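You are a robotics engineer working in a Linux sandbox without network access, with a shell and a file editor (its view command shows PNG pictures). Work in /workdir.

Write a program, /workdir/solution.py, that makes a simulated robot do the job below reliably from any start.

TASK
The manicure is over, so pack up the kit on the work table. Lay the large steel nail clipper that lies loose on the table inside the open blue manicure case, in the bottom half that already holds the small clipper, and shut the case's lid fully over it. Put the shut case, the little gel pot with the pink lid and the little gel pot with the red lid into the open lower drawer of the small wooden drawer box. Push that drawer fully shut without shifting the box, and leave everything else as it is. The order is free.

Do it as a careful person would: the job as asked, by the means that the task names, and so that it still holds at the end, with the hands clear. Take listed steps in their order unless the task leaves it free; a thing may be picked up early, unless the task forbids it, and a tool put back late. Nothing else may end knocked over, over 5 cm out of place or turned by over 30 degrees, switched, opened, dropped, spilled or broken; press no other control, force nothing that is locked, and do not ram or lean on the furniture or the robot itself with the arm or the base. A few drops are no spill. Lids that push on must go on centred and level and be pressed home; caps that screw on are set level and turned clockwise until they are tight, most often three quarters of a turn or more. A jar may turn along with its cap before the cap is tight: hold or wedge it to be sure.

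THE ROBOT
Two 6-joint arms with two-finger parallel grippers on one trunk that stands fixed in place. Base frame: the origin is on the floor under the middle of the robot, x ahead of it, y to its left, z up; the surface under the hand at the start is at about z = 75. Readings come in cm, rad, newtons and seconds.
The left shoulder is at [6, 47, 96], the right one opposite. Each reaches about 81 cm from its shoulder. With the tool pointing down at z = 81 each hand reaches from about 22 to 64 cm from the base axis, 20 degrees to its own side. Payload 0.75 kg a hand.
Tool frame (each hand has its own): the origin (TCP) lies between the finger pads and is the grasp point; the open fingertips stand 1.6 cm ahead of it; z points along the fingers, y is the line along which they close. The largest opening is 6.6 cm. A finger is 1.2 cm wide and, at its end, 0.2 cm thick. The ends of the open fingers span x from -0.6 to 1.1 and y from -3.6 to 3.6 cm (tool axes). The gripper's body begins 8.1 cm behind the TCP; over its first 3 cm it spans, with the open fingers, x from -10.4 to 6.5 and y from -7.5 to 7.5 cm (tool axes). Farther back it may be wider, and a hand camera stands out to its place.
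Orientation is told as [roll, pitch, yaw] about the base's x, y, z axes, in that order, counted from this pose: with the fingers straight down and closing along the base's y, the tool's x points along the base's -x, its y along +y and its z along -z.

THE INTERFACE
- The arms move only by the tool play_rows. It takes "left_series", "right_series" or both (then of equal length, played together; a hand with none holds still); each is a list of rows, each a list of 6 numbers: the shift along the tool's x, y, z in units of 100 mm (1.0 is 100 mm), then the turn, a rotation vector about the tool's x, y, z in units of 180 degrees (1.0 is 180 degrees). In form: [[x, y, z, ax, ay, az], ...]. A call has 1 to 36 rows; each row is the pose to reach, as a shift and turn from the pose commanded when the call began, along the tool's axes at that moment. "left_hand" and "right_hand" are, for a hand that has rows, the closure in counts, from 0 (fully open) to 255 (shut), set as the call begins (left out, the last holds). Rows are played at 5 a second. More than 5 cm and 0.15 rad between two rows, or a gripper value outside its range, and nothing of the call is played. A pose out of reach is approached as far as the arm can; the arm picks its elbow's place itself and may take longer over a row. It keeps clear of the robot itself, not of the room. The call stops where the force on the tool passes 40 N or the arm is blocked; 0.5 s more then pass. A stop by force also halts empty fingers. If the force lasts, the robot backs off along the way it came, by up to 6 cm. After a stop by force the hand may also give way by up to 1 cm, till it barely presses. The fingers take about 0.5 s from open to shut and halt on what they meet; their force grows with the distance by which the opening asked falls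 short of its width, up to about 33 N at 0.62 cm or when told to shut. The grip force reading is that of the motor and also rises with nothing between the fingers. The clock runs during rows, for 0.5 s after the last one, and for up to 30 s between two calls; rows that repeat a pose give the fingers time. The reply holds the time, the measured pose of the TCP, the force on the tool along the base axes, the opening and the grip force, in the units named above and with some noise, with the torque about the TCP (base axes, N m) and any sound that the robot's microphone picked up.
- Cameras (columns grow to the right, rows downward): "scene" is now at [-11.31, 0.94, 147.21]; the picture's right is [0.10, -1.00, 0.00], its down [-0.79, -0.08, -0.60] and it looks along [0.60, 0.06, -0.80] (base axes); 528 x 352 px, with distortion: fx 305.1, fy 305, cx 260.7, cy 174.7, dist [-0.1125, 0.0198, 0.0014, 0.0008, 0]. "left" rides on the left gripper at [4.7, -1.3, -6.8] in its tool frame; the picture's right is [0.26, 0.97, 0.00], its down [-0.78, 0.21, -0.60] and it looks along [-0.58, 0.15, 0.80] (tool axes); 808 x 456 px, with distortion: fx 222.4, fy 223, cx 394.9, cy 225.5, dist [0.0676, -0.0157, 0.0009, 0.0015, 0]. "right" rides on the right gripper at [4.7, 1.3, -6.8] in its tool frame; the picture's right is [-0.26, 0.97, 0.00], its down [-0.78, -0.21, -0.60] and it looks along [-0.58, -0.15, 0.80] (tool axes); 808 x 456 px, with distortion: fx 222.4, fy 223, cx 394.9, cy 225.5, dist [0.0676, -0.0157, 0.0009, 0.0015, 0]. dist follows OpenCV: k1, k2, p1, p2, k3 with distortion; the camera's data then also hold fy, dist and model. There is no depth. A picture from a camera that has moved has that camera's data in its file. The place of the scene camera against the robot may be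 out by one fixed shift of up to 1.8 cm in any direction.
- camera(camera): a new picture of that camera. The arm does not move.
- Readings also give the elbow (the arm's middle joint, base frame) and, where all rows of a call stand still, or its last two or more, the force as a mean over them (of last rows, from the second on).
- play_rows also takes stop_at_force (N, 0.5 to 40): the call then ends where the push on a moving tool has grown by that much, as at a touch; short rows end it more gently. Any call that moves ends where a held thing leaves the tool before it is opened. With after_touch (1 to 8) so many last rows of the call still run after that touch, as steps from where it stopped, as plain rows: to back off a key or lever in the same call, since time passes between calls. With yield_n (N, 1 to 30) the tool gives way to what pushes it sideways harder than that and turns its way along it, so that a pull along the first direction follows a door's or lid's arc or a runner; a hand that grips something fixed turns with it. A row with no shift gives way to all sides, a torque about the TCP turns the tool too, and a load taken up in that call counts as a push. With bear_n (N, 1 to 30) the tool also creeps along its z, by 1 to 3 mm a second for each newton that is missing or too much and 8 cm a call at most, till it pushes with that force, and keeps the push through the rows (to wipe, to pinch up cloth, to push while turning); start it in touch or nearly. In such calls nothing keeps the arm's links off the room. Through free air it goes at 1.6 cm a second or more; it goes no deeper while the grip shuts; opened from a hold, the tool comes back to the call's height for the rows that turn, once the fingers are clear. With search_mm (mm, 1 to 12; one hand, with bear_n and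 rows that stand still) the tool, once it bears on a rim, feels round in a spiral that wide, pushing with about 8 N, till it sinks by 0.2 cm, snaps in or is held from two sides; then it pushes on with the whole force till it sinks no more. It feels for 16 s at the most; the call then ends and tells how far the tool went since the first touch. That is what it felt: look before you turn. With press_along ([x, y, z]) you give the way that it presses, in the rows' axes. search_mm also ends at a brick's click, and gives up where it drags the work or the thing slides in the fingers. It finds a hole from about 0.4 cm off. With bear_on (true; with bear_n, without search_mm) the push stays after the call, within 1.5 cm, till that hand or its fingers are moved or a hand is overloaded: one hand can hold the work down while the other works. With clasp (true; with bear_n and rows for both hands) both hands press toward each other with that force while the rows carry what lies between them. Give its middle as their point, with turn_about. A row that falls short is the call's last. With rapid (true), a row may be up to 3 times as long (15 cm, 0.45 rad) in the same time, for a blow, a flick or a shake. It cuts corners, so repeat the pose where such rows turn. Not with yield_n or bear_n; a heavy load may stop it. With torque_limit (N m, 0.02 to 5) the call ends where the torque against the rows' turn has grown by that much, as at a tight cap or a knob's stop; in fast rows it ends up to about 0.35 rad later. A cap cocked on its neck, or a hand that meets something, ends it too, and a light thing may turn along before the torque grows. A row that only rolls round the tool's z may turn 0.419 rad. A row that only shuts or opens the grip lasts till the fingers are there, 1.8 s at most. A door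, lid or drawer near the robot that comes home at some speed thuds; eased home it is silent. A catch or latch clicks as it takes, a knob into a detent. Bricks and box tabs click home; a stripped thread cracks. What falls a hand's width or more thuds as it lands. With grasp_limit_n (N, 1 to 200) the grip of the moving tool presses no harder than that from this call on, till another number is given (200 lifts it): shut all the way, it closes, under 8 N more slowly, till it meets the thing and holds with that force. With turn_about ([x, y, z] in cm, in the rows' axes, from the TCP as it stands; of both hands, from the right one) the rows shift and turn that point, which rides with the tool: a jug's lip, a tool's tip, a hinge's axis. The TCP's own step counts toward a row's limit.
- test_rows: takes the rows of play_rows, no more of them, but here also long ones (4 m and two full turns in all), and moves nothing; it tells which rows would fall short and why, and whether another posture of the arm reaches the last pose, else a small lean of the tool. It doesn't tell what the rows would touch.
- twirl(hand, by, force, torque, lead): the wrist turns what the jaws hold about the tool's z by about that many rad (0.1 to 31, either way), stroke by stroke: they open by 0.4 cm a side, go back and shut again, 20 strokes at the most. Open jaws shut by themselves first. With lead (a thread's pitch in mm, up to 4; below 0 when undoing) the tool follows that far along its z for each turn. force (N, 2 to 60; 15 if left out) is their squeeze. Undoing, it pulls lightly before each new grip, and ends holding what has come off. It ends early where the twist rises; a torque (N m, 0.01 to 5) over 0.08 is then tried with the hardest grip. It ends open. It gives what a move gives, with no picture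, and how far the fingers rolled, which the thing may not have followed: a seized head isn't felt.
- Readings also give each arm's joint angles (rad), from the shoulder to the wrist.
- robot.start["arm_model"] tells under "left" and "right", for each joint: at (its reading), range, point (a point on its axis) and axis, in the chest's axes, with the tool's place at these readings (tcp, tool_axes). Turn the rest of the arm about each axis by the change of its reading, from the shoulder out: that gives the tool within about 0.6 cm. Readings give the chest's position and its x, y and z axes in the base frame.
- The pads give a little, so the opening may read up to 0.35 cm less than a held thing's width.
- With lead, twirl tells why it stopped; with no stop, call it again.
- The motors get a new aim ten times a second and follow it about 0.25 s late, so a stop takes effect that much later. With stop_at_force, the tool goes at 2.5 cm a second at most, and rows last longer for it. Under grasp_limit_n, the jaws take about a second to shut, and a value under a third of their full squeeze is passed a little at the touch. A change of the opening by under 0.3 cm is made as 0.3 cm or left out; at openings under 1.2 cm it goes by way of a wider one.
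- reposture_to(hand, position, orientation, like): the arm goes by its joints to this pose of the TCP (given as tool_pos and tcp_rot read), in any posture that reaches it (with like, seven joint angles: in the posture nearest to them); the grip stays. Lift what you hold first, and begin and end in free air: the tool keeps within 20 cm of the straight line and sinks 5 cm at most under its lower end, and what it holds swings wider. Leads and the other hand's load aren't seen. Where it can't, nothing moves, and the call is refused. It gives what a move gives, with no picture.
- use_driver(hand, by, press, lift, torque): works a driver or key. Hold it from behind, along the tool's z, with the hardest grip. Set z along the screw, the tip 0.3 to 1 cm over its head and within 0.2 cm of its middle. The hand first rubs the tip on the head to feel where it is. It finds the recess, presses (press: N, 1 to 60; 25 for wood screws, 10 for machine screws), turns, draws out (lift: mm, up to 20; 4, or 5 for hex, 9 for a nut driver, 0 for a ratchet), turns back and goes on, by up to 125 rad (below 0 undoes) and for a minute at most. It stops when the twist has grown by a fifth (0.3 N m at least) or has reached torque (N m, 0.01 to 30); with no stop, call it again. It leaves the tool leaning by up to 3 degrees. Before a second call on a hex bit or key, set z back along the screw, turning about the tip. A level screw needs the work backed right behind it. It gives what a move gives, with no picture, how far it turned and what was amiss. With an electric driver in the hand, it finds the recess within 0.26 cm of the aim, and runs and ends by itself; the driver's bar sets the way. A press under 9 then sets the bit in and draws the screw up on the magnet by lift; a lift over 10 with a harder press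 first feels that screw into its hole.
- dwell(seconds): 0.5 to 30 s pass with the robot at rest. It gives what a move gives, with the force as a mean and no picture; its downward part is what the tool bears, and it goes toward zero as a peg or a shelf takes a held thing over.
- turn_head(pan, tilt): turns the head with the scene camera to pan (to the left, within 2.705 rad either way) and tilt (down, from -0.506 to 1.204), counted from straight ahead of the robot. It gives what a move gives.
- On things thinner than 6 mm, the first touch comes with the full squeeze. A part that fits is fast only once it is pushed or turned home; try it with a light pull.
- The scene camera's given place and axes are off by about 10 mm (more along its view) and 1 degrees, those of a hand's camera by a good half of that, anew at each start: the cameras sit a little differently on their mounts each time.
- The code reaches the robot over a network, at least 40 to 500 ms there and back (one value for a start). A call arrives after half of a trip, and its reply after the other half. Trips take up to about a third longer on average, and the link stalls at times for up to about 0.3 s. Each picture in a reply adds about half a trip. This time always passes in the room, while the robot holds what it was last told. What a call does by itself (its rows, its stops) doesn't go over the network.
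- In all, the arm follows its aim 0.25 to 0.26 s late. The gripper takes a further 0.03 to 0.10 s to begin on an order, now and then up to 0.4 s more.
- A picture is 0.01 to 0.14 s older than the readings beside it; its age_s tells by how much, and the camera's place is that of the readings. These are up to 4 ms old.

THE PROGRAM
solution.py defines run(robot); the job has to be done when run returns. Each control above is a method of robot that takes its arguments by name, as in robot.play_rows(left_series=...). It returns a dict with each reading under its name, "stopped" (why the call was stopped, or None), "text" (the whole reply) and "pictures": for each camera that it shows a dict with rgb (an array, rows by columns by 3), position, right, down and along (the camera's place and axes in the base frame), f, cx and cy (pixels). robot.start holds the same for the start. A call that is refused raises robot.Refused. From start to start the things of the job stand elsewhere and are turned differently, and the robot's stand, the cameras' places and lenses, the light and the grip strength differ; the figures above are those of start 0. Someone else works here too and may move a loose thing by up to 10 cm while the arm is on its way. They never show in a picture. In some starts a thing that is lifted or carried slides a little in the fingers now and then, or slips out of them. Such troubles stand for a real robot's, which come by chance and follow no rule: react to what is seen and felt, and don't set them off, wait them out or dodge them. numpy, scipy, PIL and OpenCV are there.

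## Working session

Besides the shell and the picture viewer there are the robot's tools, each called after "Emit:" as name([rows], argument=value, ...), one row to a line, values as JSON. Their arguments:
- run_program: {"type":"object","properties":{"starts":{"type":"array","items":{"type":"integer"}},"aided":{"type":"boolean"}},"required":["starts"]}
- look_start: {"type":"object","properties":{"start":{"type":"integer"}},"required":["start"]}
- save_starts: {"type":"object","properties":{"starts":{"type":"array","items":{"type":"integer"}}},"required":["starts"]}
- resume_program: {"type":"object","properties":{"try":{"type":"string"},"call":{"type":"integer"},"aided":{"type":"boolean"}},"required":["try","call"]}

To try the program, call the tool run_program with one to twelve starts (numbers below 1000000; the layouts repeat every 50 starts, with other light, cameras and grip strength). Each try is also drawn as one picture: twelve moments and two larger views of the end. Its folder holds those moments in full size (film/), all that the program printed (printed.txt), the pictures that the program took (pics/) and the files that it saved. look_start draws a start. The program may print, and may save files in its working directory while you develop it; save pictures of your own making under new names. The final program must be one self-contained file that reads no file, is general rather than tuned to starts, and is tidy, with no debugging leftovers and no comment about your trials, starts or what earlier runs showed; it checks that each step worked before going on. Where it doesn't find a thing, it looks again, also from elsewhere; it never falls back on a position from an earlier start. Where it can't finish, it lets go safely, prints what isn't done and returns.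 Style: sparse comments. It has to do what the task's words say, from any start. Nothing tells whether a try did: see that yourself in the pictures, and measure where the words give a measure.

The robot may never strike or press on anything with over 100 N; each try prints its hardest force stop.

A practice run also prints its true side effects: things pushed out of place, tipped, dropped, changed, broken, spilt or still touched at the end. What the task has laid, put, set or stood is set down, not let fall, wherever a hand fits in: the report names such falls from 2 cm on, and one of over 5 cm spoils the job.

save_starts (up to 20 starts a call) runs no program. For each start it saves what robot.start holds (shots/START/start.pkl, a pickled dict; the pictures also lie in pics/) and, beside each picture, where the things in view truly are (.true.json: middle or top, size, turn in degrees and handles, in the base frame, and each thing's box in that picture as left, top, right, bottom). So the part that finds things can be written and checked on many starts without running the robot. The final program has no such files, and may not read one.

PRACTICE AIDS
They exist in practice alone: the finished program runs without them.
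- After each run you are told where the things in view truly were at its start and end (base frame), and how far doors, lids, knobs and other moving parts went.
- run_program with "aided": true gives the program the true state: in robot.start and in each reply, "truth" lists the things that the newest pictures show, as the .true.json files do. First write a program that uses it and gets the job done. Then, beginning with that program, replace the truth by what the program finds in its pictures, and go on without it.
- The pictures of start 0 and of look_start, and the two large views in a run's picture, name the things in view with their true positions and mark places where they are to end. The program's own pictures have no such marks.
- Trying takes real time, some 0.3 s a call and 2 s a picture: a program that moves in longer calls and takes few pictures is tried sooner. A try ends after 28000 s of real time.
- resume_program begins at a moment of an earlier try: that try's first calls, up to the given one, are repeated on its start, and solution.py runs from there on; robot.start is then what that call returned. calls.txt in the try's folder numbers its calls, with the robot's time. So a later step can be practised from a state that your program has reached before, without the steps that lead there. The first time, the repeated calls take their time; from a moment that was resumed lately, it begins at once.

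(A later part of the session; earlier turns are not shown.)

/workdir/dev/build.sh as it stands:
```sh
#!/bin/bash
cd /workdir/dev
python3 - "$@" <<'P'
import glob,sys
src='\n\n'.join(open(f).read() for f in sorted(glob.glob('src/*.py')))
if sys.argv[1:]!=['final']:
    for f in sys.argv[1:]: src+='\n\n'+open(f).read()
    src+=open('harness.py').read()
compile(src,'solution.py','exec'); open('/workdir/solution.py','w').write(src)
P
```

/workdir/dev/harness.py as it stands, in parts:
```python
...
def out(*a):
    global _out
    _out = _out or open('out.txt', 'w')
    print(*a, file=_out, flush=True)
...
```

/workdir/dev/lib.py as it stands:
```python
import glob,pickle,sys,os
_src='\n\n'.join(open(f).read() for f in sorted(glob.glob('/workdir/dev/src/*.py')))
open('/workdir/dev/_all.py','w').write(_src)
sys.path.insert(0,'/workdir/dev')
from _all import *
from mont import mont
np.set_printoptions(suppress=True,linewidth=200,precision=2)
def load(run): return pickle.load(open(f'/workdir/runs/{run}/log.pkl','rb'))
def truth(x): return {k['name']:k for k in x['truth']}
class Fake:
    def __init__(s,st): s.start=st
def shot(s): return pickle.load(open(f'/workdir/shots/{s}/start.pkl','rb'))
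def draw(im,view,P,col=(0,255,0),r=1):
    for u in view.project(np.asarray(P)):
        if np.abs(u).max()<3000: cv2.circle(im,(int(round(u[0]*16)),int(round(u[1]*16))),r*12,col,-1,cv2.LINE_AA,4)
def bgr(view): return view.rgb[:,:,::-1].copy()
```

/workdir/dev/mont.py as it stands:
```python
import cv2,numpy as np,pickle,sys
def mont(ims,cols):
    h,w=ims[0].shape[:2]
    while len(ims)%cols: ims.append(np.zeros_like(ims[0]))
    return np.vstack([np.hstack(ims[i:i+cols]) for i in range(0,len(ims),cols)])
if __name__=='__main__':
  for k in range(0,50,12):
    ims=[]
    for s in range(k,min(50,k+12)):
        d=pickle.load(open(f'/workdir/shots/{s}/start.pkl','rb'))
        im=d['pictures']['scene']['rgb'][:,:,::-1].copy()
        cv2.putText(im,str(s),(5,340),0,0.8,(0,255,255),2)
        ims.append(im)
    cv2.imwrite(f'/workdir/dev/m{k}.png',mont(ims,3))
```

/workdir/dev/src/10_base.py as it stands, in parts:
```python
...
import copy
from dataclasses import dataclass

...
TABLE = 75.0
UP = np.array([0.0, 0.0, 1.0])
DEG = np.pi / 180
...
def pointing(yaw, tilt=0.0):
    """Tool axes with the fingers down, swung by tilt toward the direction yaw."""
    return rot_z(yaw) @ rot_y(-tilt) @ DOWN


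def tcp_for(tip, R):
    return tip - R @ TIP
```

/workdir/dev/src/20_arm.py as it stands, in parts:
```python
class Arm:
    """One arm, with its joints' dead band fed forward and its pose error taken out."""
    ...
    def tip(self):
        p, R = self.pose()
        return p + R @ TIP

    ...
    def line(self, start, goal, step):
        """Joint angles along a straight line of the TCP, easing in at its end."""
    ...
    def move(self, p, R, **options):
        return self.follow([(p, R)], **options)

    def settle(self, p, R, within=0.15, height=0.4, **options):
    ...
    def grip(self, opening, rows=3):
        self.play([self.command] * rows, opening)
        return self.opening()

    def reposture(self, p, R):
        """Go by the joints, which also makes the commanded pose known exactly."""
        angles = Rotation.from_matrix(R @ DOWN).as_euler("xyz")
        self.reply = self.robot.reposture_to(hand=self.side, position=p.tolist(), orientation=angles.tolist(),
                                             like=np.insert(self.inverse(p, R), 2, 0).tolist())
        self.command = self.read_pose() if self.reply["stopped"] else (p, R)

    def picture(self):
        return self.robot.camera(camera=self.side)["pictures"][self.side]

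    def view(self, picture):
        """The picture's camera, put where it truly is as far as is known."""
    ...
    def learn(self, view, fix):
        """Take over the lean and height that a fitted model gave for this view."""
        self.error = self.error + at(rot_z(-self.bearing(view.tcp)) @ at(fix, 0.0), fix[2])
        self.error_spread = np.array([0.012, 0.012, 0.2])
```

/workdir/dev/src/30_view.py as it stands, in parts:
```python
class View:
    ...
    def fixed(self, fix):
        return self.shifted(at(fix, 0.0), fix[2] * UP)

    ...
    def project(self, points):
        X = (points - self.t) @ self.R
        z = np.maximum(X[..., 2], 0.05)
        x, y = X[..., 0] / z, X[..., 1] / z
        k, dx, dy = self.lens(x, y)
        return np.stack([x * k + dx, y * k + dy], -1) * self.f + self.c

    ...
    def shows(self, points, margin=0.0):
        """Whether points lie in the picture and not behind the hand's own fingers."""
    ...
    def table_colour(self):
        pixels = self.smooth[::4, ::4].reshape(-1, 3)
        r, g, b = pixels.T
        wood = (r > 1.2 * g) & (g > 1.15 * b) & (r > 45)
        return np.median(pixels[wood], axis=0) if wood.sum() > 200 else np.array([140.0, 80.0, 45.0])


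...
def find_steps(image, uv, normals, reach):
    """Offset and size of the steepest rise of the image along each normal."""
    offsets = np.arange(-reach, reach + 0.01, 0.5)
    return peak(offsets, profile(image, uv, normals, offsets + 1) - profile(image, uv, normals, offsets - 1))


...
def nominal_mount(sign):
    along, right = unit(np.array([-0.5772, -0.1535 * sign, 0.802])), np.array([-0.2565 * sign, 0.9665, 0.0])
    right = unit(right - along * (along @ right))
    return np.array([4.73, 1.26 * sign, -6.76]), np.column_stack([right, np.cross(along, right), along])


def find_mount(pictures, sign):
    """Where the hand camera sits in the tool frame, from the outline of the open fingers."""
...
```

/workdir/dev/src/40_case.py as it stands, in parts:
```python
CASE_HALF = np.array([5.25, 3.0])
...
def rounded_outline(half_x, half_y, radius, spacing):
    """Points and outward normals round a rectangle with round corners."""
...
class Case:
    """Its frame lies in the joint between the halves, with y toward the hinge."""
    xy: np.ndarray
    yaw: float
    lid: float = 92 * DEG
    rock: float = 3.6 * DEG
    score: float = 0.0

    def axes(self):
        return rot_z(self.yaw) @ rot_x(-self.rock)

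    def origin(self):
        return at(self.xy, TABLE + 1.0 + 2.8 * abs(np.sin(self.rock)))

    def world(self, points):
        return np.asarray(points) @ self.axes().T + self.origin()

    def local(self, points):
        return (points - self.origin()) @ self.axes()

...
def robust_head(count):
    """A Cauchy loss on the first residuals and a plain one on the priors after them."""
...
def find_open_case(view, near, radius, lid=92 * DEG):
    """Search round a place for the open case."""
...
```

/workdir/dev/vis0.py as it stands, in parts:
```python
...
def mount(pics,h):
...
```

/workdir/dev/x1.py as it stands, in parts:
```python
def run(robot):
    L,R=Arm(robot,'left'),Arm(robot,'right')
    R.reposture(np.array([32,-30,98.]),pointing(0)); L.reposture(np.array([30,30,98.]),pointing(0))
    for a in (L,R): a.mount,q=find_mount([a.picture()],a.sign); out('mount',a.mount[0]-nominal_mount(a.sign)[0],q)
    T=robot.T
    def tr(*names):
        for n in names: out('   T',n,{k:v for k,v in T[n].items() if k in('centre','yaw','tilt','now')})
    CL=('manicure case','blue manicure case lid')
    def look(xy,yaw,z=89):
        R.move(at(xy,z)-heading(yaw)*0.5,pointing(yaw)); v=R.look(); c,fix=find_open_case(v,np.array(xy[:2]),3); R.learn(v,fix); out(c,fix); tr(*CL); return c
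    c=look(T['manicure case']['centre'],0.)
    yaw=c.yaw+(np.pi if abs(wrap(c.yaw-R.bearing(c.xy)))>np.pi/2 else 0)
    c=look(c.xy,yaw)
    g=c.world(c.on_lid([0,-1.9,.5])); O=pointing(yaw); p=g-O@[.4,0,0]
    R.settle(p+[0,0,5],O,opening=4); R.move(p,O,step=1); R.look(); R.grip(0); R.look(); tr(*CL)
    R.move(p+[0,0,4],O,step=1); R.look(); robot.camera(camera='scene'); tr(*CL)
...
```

```bash
cd /workdir/runs/009_start26; sed -e 's/np.float64//g; s/blue manicure case //; s/manicure //; s/centre//; s/[{}'"'"']//g' out.txt | grep -v camera | cut -c1-150 | tail -n +8 | grep -v '^tip'; cat > /workdir/dev/show.py <<'E'
import sys,pickle,cv2,numpy as np
sys.path.insert(0,'/workdir/dev')
from mont import mont
run=sys.argv[1]; want=[int(a) for a in sys.argv[2].split(',')]; cols=int(sys.argv[3]) if len(sys.argv)>3 else 4
full=len(sys.argv)>4
L=pickle.load(open(f'/workdir/runs/{run}/log.pkl','rb')); ims=[]
for x in L[1:]:
    if x['call'][0] in want:
        for n,p in x['pictures'].items():
            im=p['rgb'][:,:,::-1].copy()
            if full: im=cv2.resize(im,(606,342),interpolation=cv2.INTER_AREA)
            else: im=np.ascontiguousarray(im[:300,200:600]) if n!='scene' else cv2.resize(im,(400,300))
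            cv2.putText(im,str(x['call'][0]),(4,20),0,.6,(0,255,255),2); ims.append(im)
cv2.imwrite('/workdir/dev/a.png',mont(ims,cols))
E
grep camera out.txt | cut -d' ' -f1 | tr '\n' ','
```

```text
   T lid : [29.0, -10.6, 79.1], now: 92.3
7 play r 4 9.6 [27.03, -8.4, 88.76] [-1  3 21] F [10.1, 18.6, -2.5] op 6.59 0.0
Case(xy=array([27.71, -7.91]), yaw=(-2.7754524448962474), lid=(1.6248032440215632), rock=(0.05904375826124533), score=(0.8089385755134352)) [ 0.   -0.
   T case : [27.3, -6.7, 75.7], yaw: -156.0, tilt: 4
   T lid : [29.0, -10.6, 79.1], now: 92.3
9 play r 4 11.8 [29.56, -11.56, 86.25] [-1  2 21] F [10.4, 17.0, -3.5] op 4.0 0.0
10 play r 6 13.8 [29.49, -11.69, 81.19] [-1  2 21] F [2.9, 3.7, 4.7] op 4.0 0.0
12 play r 3 15.8 [29.45, -11.74, 81.04] [-1  2 21] F [-3.2, -4.0, 4.8] op 0.7 32.3
   T case : [27.5, -7.2, 76.4], yaw: -156.0, tilt: 19
   T lid : [29.1, -10.9, 79.0], now: 73.5
14 play r 5 18.1 [29.55, -11.78, 85.07] [-1  2 21] F [-2.2, -1.6, -9.7] op 0.7 33.1
   T case : [28.2, -8.4, 77.4], yaw: -157.0, tilt: 44
   T lid : [29.3, -10.9, 83.0], now: 135.8
17 play r 5 20.7 [31.43, -12.65, 85.16] [ 1  2 49] F [-11.3, -13.0, -0.6] op 0.7 32.3
   T case : [29.1, -10.1, 77.4], yaw: -128.0, tilt: 44
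   T lid : [31.2, -11.8, 83.1], now: 136.4
19 play r 6 23.2 [31.66, -12.72, 81.3] [ 1  2 49] F [2.1, 3.8, 7.0] op 0.7 32.8
21 play r 3 25.2 [31.65, -12.83, 81.06] [ 1  2 50] F [-3.8, -4.0, 3.8] op 3.01 0.1
   T case : [28.3, -9.4, 75.7], yaw: -128.0, tilt: 4
   T lid : [31.4, -11.9, 79.2], now: 88.5
23 play r 7 27.8 [31.54, -12.45, 87.36] [ 1  2 50] F [-1.3, -1.3, -8.5] op 3.01 0.0
24 play r 4 29.4 [29.38, -9.5, 89.04] [ 0  3 50] F [-9.2, -16.5, -2.4] op 3.01 0.0
Case(xy=array([ 28.61, -10.48]), yaw=(-2.2868951097134955), lid=(1.55720980359685), rock=(0.058946773005699296), score=(0.8278688524590164)) [ 0. -0. 
   T case : [28.3, -9.4, 75.7], yaw: -128.0, tilt: 4
   T lid : [31.4, -11.9, 79.2], now: 88.5
26 play r 10 32.9 [41.37, -28.98, 88.66] [0 2 0] F [-9.6, -5.5, -0.2] op 3.01 0.1
[Clipper(xy=array([ 40.96, -29.74]), yaw=(0.12106346011556313), score=(0.8581146081022242))]
   T large nail clipper : [41.1, -29.2, 75.1], yaw: 11.0, tilt: 0
28 play r 5 35.2 [41.63, -29.55, 80.48] [0 2 7] F [3.9, 3.3, 5.8] op 4.0 0.0
29 play r 1 36.1 [41.45, -29.72, 80.51] [0 3 7] F [11.8, 6.5, -8.9] op 4.0 0.0
[Clipper(xy=array([ 40.97, -29.7 ]), yaw=(0.12467703592473148), score=(0.9379556504156412))]
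31 play r 3 38.0 [41.75, -29.72, 78.1] [0 3 6] F [-12.4, -4.8, 4.2] op 3.2 0.1
32 play r 1 39.0 [41.89, -29.57, 78.1] [0 2 7] F [-12.2, -5.7, 3.1] op 3.2 0.0
34 play r 2 40.6 [41.86, -29.64, 77.29] [0 3 7] F [1.2, 1.9, 5.5] op 3.2 0.0
35 play r 1 41.6 [41.66, -29.76, 76.84] [0 3 7] F [5.4, 0.8, 5.5] op 3.2 0.1
36 play r 1 42.6 [41.62, -29.71, 76.67] [0 3 7] F [-14.5, -7.0, 8.0] op 3.22 0.8
37 play r 2 43.8 [41.74, -29.64, 76.66] [0 3 7] F [-19.6, -8.4, 14.5] op 3.23 1.6
38 play r 3 45.4 [42.14, -29.7, 76.65] [0 2 7] F [-11.9, -7.5, 11.8] op 1.12 32.9
40 play r 9 48.4 [41.91, -29.58, 86.09] [0 2 7] F [-1.7, -2.6, -10.2] op 1.12 33.1
   T large nail clipper : [41.3, -29.2, 84.6], yaw: 10.0, tilt: 2
42 play r 11 51.8 [27.36, -10.23, 86.66] [ 0  3 49] F [-9.2, -14.6, -1.0] op 1.1 33.0
Case(xy=array([ 28.67, -10.54]), yaw=(-2.2882391825013975), lid=(1.5605003647697056), rock=(0.0584255399969606), score=(0.7640449438202247)) [ 0.   -0
44 play r 7 54.5 [27.42, -10.5, 79.26] [ 0  3 50] F [1.1, 2.2, 6.2] op 1.1 33.4
45 play r 1 55.5 [27.49, -10.36, 79.53] [ 0  3 50] F [0.0, -1.6, -8.6] op 1.1 32.7
47 play r 4 57.5 [27.41, -10.25, 78.29] [ 0  3 50] F [3.8, 4.3, 5.1] op 1.1 33.1
48 play r 2 58.7 [27.39, -10.3, 77.8] [ 0  3 50] F [1.5, 3.4, 5.2] op 1.1 33.1
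49 play r 1 59.7 [27.42, -10.25, 77.57] [ 0  3 50] F [-1.7, -0.2, 6.4] op 1.1 33.6
50 play r 2 60.9 [27.54, -10.06, 77.51] [ 0  2 50] F [-9.4, -14.4, 8.2] op 1.1 33.4
   T large nail clipper : [26.9, -9.6, 75.8], yaw: 53.0, tilt: 2
   T case : [28.3, -9.4, 75.5], yaw: -128.0, tilt: 0
   T lid : [31.2, -11.7, 79.2], now: 88.5
52 play r 3 62.9 [27.6, -9.98, 77.29] [ 0  2 50] F [-8.2, -12.5, 4.6] op 2.11 0.0
53 play r 8 65.3 [27.67, -10.16, 86.68] [ 0  2 49] F [-1.4, -1.0, -10.0] op 2.11 0.0
   T large nail clipper : [26.9, -9.6, 75.8], yaw: 53.0, tilt: 5
   T case : [28.3, -9.4, 75.7], yaw: -128.0, tilt: 3
   T lid : [31.4, -11.9, 79.2], now: 89.0
55 play r 3 67.1 [28.41, -10.92, 89.46] [ 0  3 49] F [-1.1, -0.5, -9.8] op 2.11 0.0
Case(xy=array([ 28.7, -10.5]), yaw=(-2.2876180153841537), lid=(1.5600916930048685), rock=(0.061719783541310434), score=(0.8007825455575619)) [ 0.   -0
   T case : [28.3, -9.4, 75.7], yaw: -128.0, tilt: 3
   T lid : [31.4, -11.9, 79.2], now: 89.0
57 play r 3 69.4 [28.45, -10.89, 89.57] [ 0  2 50] F [0.1, 0.9, -7.8] op 0.0 25.5
58 play r 5 71.2 [33.82, -14.2, 88.44] [ 1  2 50] F [-9.3, -8.2, 1.7] op 0.0 25.4
59 play r 7 73.4 [33.77, -14.34, 81.73] [ 1  3 50] F [2.8, 3.9, 6.2] op 0.0 25.5
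60 play r 4 75.0 [32.29, -12.97, 82.44] [ 1  3 50] F [0.0, -2.7, -9.9] op 0.0 25.2
   T case : [28.3, -9.4, 75.5], yaw: -128.0, tilt: 0
   T lid : [31.2, -11.7, 79.2], now: 89.0
62 play r 3 76.8 [31.06, -11.94, 82.83] [ 1  3 49] F [-1.7, -3.9, -9.1] op 0.0 24.9
   T case : [28.3, -9.4, 75.5], yaw: -128.0, tilt: 0
   T lid : [30.6, -11.2, 79.3], now: 74.4
64 play r 3 78.7 [29.83, -10.88, 82.24] [ 0  3 50] F [-8.8, -14.3, 3.3] op 0.0 25.2
   T case : [28.3, -9.4, 75.5], yaw: -128.0, tilt: 0
   T lid : [29.7, -10.5, 79.0], now: 53.5
66 play r 3 80.5 [28.68, -9.98, 81.46] [ 0  3 50] F [-7.6, -14.3, 3.5] op 0.0 25.2
   T case : [28.3, -9.4, 75.5], yaw: -128.0, tilt: 0
   T lid : [29.0, -10.0, 78.4], now: 34.5
68 play r 2 82.1 [28.11, -9.39, 80.33] [ 0  3 50] F [-5.1, -10.4, 4.6] op 0.0 25.6
   T case : [28.3, -9.4, 75.5], yaw: -128.0, tilt: 0
   T lid : [28.4, -9.5, 77.1], now: 7.6
70 play r 2 83.7 [27.84, -9.04, 79.57] [ 0  3 50] F [-4.2, -9.1, 5.1] op 0.0 25.9
   T case : [28.3, -9.4, 75.5], yaw: -128.0, tilt: 0
   T lid : [28.4, -9.5, 77.1], now: 7.6
72 play r 2 85.4 [27.8, -8.87, 78.9] [ 0  2 49] F [0.3, -2.3, 6.1] op 0.0 24.9
   T case : [28.3, -9.4, 75.5], yaw: -128.0, tilt: 0
   T lid : [28.3, -9.4, 76.8], now: 0.7
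   T blue case clasp button : [25.7, -7.4, 75.8], now: -0.0
74 play r 2 87.0 [27.79, -8.83, 78.85] [ 0  2 50] F [2.9, 4.5, 15.4] op 0.0 24.5 heard: click
   T case : [28.3, -9.3, 75.5], yaw: -128.0, tilt: 0
   T lid : [28.3, -9.3, 76.7], now: -0.0
   T blue case clasp button : [25.7, -7.4, 75.8], now: -0.0
76 play r 2 88.6 [27.81, -8.8, 78.83] [ 0  2 50] F [3.0, 5.4, 22.3] op 0.0 25.2
   T case : [28.3, -9.3, 75.5], yaw: -128.0, tilt: 0
   T lid : [28.3, -9.3, 76.7], now: -0.0
   T blue case clasp button : [25.8, -7.3, 75.8], now: -0.0
78 play r 3 90.4 [27.82, -8.74, 78.83] [ 1  2 50] F [-2.0, -1.9, 28.5] op 0.0 24.9
   T case : [28.3, -9.3, 75.5], yaw: -128.0, tilt: 0
   T lid : [28.3, -9.3, 76.7], now: -0.0
   T blue case clasp button : [25.8, -7.3, 75.8], now: -0.0
80 play r 4 92.5 [27.88, -8.67, 78.81] [ 1  1 50] F [-6.5, -8.9, 33.0] op 0.0 25.5
   T case : [28.4, -9.2, 75.5], yaw: -128.0, tilt: 0
   T lid : [28.4, -9.2, 76.7], now: -0.0
   T blue case clasp button : [25.9, -7.2, 75.8], now: -0.0
82 play r 7 95.1 [27.67, -9.2, 83.68] [ 0  3 50] F [-1.4, -1.3, -9.0] op 0.0 25.3
83 play r 4 96.7 [28.42, -10.6, 86.17] [ 0  3 50] F [8.0, 13.8, -5.2] op 6.54 0.0
   T case : [28.3, -9.3, 75.5], yaw: -128.0, tilt: 0
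   T lid : [28.3, -9.3, 76.8], now: 1.0
3,4,6,8,11,13,15,16,18,20,22,25,27,30,33,39,41,43,46,51,54,56,61,63,65,67,69,71,73,75,77,79,81,84,
```

```bash
cd /workdir; python3 dev/show.py 009_start26 11,13,33,39,43,46,54,84
```

```text
(no output)
```

View /workdir/dev/a.png

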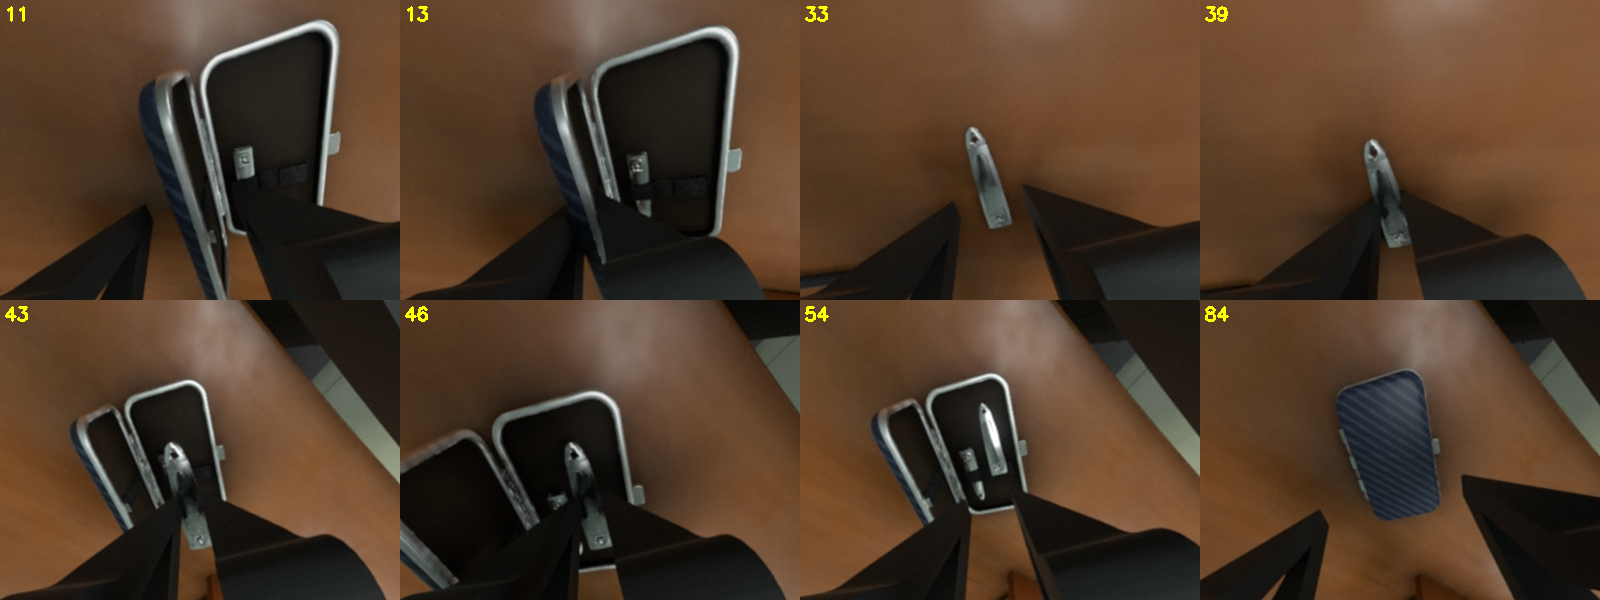

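```bash
cd /workdir/dev; cat > t6.py <<'E'
from lib import *
L=load('009_start26'); a=Arm(Fake(L[0]),'right'); P={x['call'][0]:x for x in L[1:]}
a.mount,q=find_mount([P[3]['pictures']['right']],1)
def V(n):
    a.reply=P[n]['state']; return a.view(P[n]['pictures']['right'])
for n in (6,8,25,56):
    v=V(n); c,fix=find_open_case(v,np.array([28.,-9]),4); a.learn(v,fix)
print(c,a.error)
ims=[]
for n,z in ((56,76.0),(84,76.0),(84,77.0)):
    v=V(n); g=np.mgrid[-4.5:4.5:.02,-6.5:6.5:.025]; c.rock=0
    X=np.stack([g[1],-g[0],0*g[0]+z-76],-1); uv=v.project(c.world(X)).astype(np.float32)
    im=cv2.remap(bgr(v),uv[...,0],uv[...,1],cv2.INTER_CUBIC); im=(255*(im/255)**.7).astype(np.uint8)
    for k in range(-6,7): cv2.line(im,(int((k+6.5)/.025),0),(int((k+6.5)/.025),12),(0,255,0))
    for k in (-3.3,-3,0,3,3.3): cv2.line(im,(0,int((k+4.5)/.02)),(520,int((k+4.5)/.02)),(0,255,0) if abs(k)!=3.3 else (0,255,255))
    ims.append(im); print(c.local(v.t))
cv2.imwrite('a.png',mont(ims,3))
E
python3 t6.py
```

```text
Traceback (most recent call last):
  File "/workdir/dev/t6.py", line 3, in <module>
    a.mount,q=find_mount([P[3]['pictures']['right']],1)
                          ~~~~~~~~~~~~~~~~^^^^^^^^^
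KeyError: 'right'
```

View /workdir/dev/a.png

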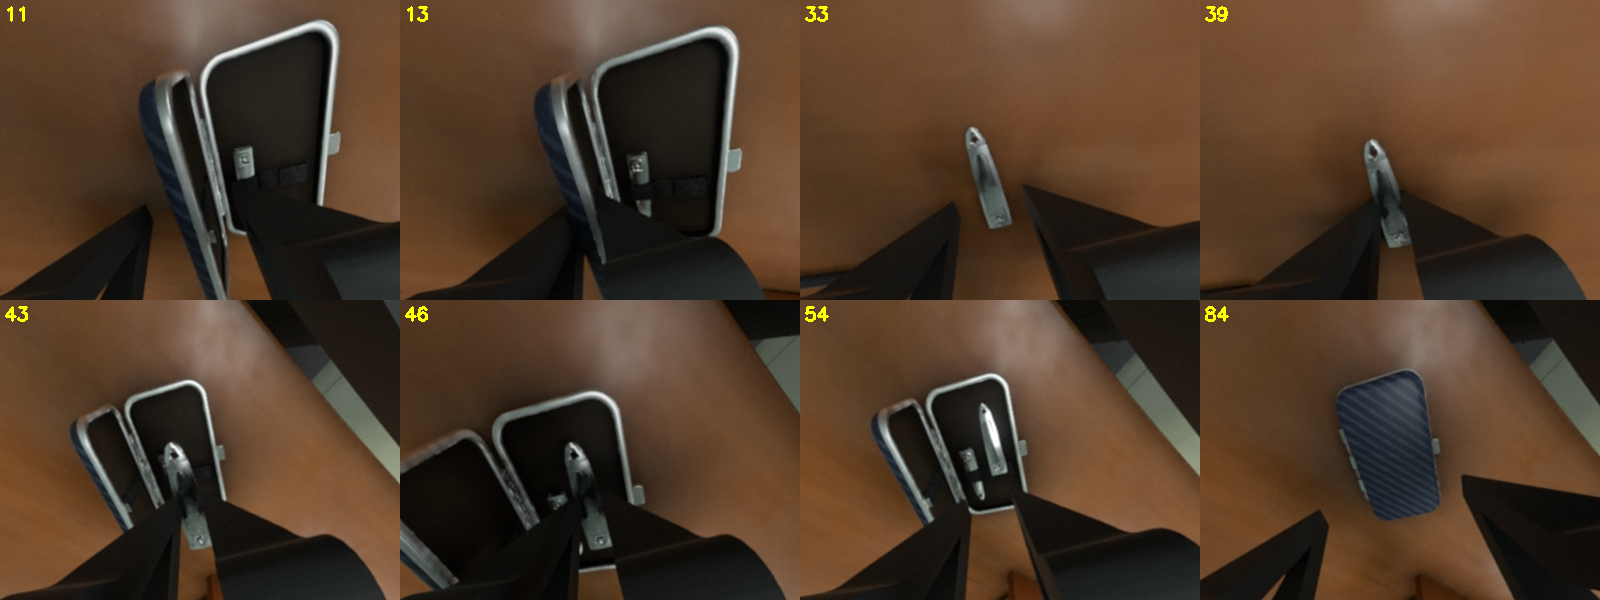

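```bash
cd /workdir/dev; sed -i "s/P\[3\]/P[4]/" t6.py; python3 t6.py
```

```text
Case(xy=array([ 28.7, -10.5]), yaw=np.float64(-2.287630621424819), lid=np.float64(1.5600468842544648), rock=np.float64(0.06171718871184786), score=np.float64(0.80078125)) [-0.01 -0.05 -0.33]
[ 6.04 -1.49 20.46]
[ 5.73 -1.67 17.21]
[ 5.73 -1.67 17.21]
```

View /workdir/dev/a.png

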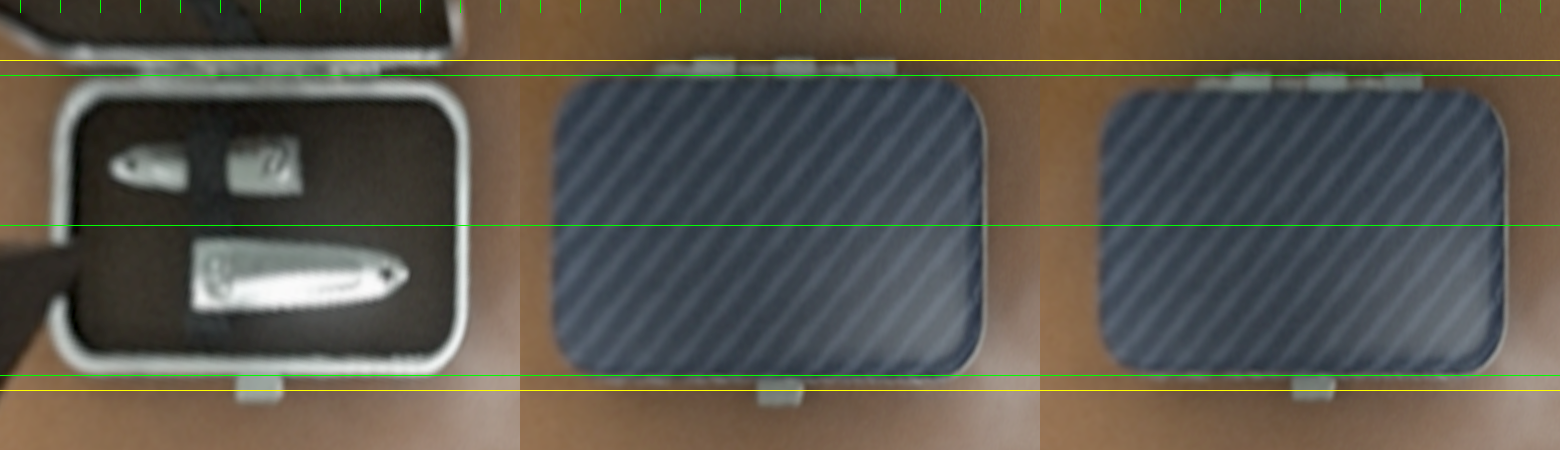

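```bash
cd /workdir/dev; cat >> src/40_case.py <<'E'


SHELL, SHELL_NORMALS = rounded_outline(*CASE_HALF, 1.35, 0.3)
SHELL_PROFILE = np.array([[0.12, -0.8], [0.0, -0.35], [0.0, 0.35], [0.12, 0.8], [0.3, 1.0]])


def wood_image(view):
    wood = view.table_colour()
    return (view.smooth[..., 0] - view.smooth[..., 2]) / (wood[0] - wood[2])


def shut_outline(case, eye):
    """The shut case's silhouette from eye, in its own frame, leaving out hinge and clasp."""
    edge = SHELL[:, None] - SHELL_NORMALS[:, None] * SHELL_PROFILE[:, :1] + UP * SHELL_PROFILE[:, 1:]
    sight = edge - case.local(eye)
    outward = (sight * SHELL_NORMALS[:, None]).sum(-1) / -sight[..., 2]
    points = edge[np.arange(len(edge)), outward.argmax(1)]
    hinge = (SHELL[:, 1] > 2.5) & (np.abs(SHELL[:, 0]) < 3.3)
    clasp = (SHELL[:, 1] < -2.5) & (np.abs(SHELL[:, 0]) < 1.0)
    return points[~hinge & ~clasp], np.cross(UP, SHELL_NORMALS)[~hinge & ~clasp]


def fit_shut_case(view, guess):
    wood = wood_image(view)
    start = np.r_[guess.xy, guess.yaw, 0, 0, 0]
    spread = np.r_[5, 5, 1, view.spread]
    x = start.copy()

    def make(x):
        return replace(guess, xy=x[:2], yaw=x[2])

    for reach in (0.7, 0.4, 0.25, 0.2):
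        case, seen = make(x), view.fixed(x[3:])
        local, tangents = shut_outline(case, seen.t)
        use = seen.shows(case.world(local), 0.15)
        if use.sum() < 15:
            return replace(case, score=0.0), x[3:]
        points = case.world(local[use])
        uv, normals = seen.normals(points, tangents[use] @ case.axes().T)
        normals *= np.sign(((seen.project(case.world(1.1 * local[use] * [1, 1, 1 / 1.1])) - uv) * normals).sum(1))[:, None]
        scale = seen.scale(points)
        offset, size = find_steps(wood, uv, normals, np.ceil(reach * np.median(scale)))
        found, weight = uv + offset[:, None] * normals, np.clip((size - 0.04) / 0.1, 0, 1)
        noise = 0.3 + 0.04 * scale

        def misfit(x):
            gap = ((view.fixed(x[3:]).project(make(x).world(local[use])) - found) * normals).sum(1)
            return np.r_[gap * weight / noise, 2 * (x - start) / spread]

        result = least_squares(misfit, x, x_scale=spread, max_nfev=12, loss=robust_head(use.sum()))
        x = result.x
    good = weight * (np.abs(result.fun[:use.sum()]) < 1.8)
    return replace(make(x), score=good.sum() / (use.sum() + 8)), x[3:]
E
sed -i 's/^from dataclasses import dataclass/from dataclasses import dataclass, replace/' src/10_base.py
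python3 - <<'E'
s=open('/workdir/dev/src/40_case.py').read()
s=s.replace("    score: float = 0.0\n","    floor: float = TABLE\n    score: float = 0.0\n").replace("TABLE + 1.0 + 2.8","self.floor + 1.0 + 2.8")
open('/workdir/dev/src/40_case.py','w').write(s)
E
cat > x2.py <<'E'
def run(robot):
    L,R=Arm(robot,'left'),Arm(robot,'right')
    R.reposture(np.array([32,-38,98.]),pointing(0)); L.reposture(np.array([30,30,98.]),pointing(0))
    for a in (L,): a.mount,q=find_mount([a.picture()],a.sign); out('mount',a.mount[0]-nominal_mount(a.sign)[0],q)
    T=robot.T; L.error=np.array([0,0,-.45])
    def tr(*names):
        for n in names: out('   T',n,{k:v for k,v in T[n].items() if k in('centre','yaw','tilt','now')})
    CL=('manicure case','blue manicure case lid')
    robot.camera(camera='scene')
    for p,O in (([42,15,97],pointing(0)),([42,15,92],pointing(0)),([40,8,93],pointing(-.5)),([40,24,93],pointing(.5)),([36,15,90],pointing(0,.3)),([40,17,93],pointing(-1.57)),([44,15,94],pointing(-3.1)),([40,17,93],pointing(-1.57)),([45,15,100],pointing(0,-.2)),([30,15,88],pointing(0,.2))):
        L.move(np.array(p,float),O); L.look()
    c=Case(np.array([28.3,-9.3]),-128*DEG,0,0)
    O=pointing(c.yaw,15*DEG)
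    L.move(np.array([28,0,90.]),pointing(c.yaw))
    for z in (9,4,1.8):
        L.settle(tcp_for(c.world([-1.9,.15,z]),O),O,within=.1 if z<3 else .4,step=1.5); v=L.look(); c,fix=fit_shut_case(v,c); L.learn(v,fix); out(c,fix*[57,57,1]); tr(*CL)
    L.settle(tcp_for(c.world([-1.9,.15,1.8]),O),O,within=.1); out(c.local(L.tip())); v=L.look(); c,fix=fit_shut_case(v,c); out(c.local(L.tip()))
    for z in (.8,-.2,-.8):
        L.move(tcp_for(c.world([-1.9,.15,z]),O),O,step=.5); out(c.local(L.tip())); L.look(); tr(*CL)
    L.grip(0); L.look(); tr(*CL)
    L.move(tcp_for(c.world([-1.9,.15,4]),O),O,step=1); L.look(); tr(*CL)
    L.move(tcp_for(c.world([-8,.15,8]),O),O); L.look(); tr(*CL)
E
./build.sh x2.py
```

```text
(no output)
```

Emit:
resume_program(try="009_start26", call=83, aided=true)

```text
start 26: the program ran to its end; ended at 165 s after 52 calls; force stops 0; side effects: blue case is still touched; blue case lid is still touched; picture: runs/010_start26/film.png
truly, at the start (base frame, cm): large nail clipper middle [41.1, -29.2, 75.1], turned 11.0 degrees; manicure case middle [27.3, -6.7, 75.7], turned -156.0 degrees; blue manicure case lid middle [29.0, -10.6, 79.1], turned to 92.3 degrees (shut 0.0, open 180.0); inside of the drawer box lower drawer top [44.8, 15.0, 76.6], turned -90.0 degrees; pink gel pot middle [37.0, 37.0, 76.0], turned -90.0 degrees; red gel pot middle [27.0, 35.0, 76.0], turned -90.0 degrees; drawer box lower drawer middle [44.5, 15.0, 77.8], slid to 14.0 (shut 0.0, open 14.5); blue set ear pick elastic middle [29.1, -10.3, 79.9], slid to -0.0 (shut 0.0, open 0.6); blue set tweezers elastic middle [29.1, -10.3, 78.8], slid to -0.0 (shut 0.0, open 0.6); blue set file elastic middle [29.0, -10.1, 77.5], slid to -0.0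 (shut 0.0, open 0.6); blue set small nail clipper lever middle [28.8, -7.5, 75.8], turned to -0.0 degrees (shut 0.0, open 174.0); blue set small clipper elastic middle [29.2, -7.4, 75.7], slid to 0.24 (shut 0.0, open 0.6); blue set small nail clipper jaw middle [28.9, -7.5, 75.7], turned to -0.0 degrees (shut 0.0, open 2.0); small nail clipper middle [29.3, -7.3, 75.5], turned -156.0 degrees; blue set spare elastic middle [28.7, -6.2, 75.5], slid to -0.0 (shut 0.0, open 0.6); blue set large clipper elastic middle [28.1, -4.9, 75.6], slid to -0.0 (shut 0.0, open 0.6)
truly, at the end (base frame, cm): manicure case middle [32.1, -4.7, 84.4], turned -128.0 degrees; blue manicure case lid middle [32.1, -4.7, 85.6], turned to 1.0 degrees (shut 0.0, open 180.0); inside of the drawer box lower drawer top [44.8, 15.0, 76.6], turned -90.0 degrees; red gel pot middle [27.0, 35.0, 76.0], turned -90.0 degrees; drawer box lower drawer middle [44.5, 15.0, 77.8], slid to 14.0 (shut 0.0, open 14.5); blue case clasp button middle [29.6, -2.7, 84.6], slid to -0.0 (shut 0.0, open 0.2); gel brush middle [47.3, -45.1, 75.4], turned -86.0 degrees; dial middle [56.0, -45.0, 79.8], turned to 0.0 degrees (shut 0.0, open 355.0); drawer box upper drawer middle [58.5, 15.0, 84.4], slid to 0.0 (shut 0.0, open 14.5); blue gel pot lid middle [56.5, -34.9, 76.9], turned -76.0 degrees; kitchen timer middle [56.0, -45.0, 76.7], turned -90.0 degrees; blue gel pot middle [56.5, -34.9, 76.0], turned -76.0 degrees; small drawer box middle [61.0, 15.0, 82.1], turned -90.0 degrees; practice nail on a white stand middle [40.0, -63.0, 76.6], turned -90.0 degrees; night light switch middle [33.6, -70.0, 81.4], turned to -10.0 degrees (shut -10.0, open 10.0); brush pot middle [59.5, -53.5, 79.9], turned -90.0 degrees
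truly, parts that move: blue manicure case lid turns from 0 (shut) to 180 (open) degrees: 92.3 at the start, -0 to 136.4 on the way, 1 at the end; drawer box lower drawer slides from 0 (shut) to 145 (open) mm: 140 at the start, 140 to 140 on the way, 140 at the end; blue set ear pick elastic slides from 0 (shut) to 6 (open) mm: -0 at the start, -0 to -0 on the way, -0 at the end; blue set tweezers elastic slides from 0 (shut) to 6 (open) mm: -0 at the start, -0 to -0 on the way, -0 at the end; blue set file elastic slides from 0 (shut) to 6 (open) mm: -0 at the start, -0 to -0 on the way, -0 at the end; blue set small nail clipper lever turns from 0 (shut) to 174 (open) degrees: -0 at the start, -0 to -0 on the way, -0 at the end; blue set small clipper elastic slides from 0 (shut) to 6 (open) mm: 2.4 at the start, 2.4 to 2.4 on the way, 2.4 at the end; blue set small nail clipper jaw turns from 0 (shut) to 2 (open) degrees: -0 at the start, -0 to -0 on the way, -0 at the end
```

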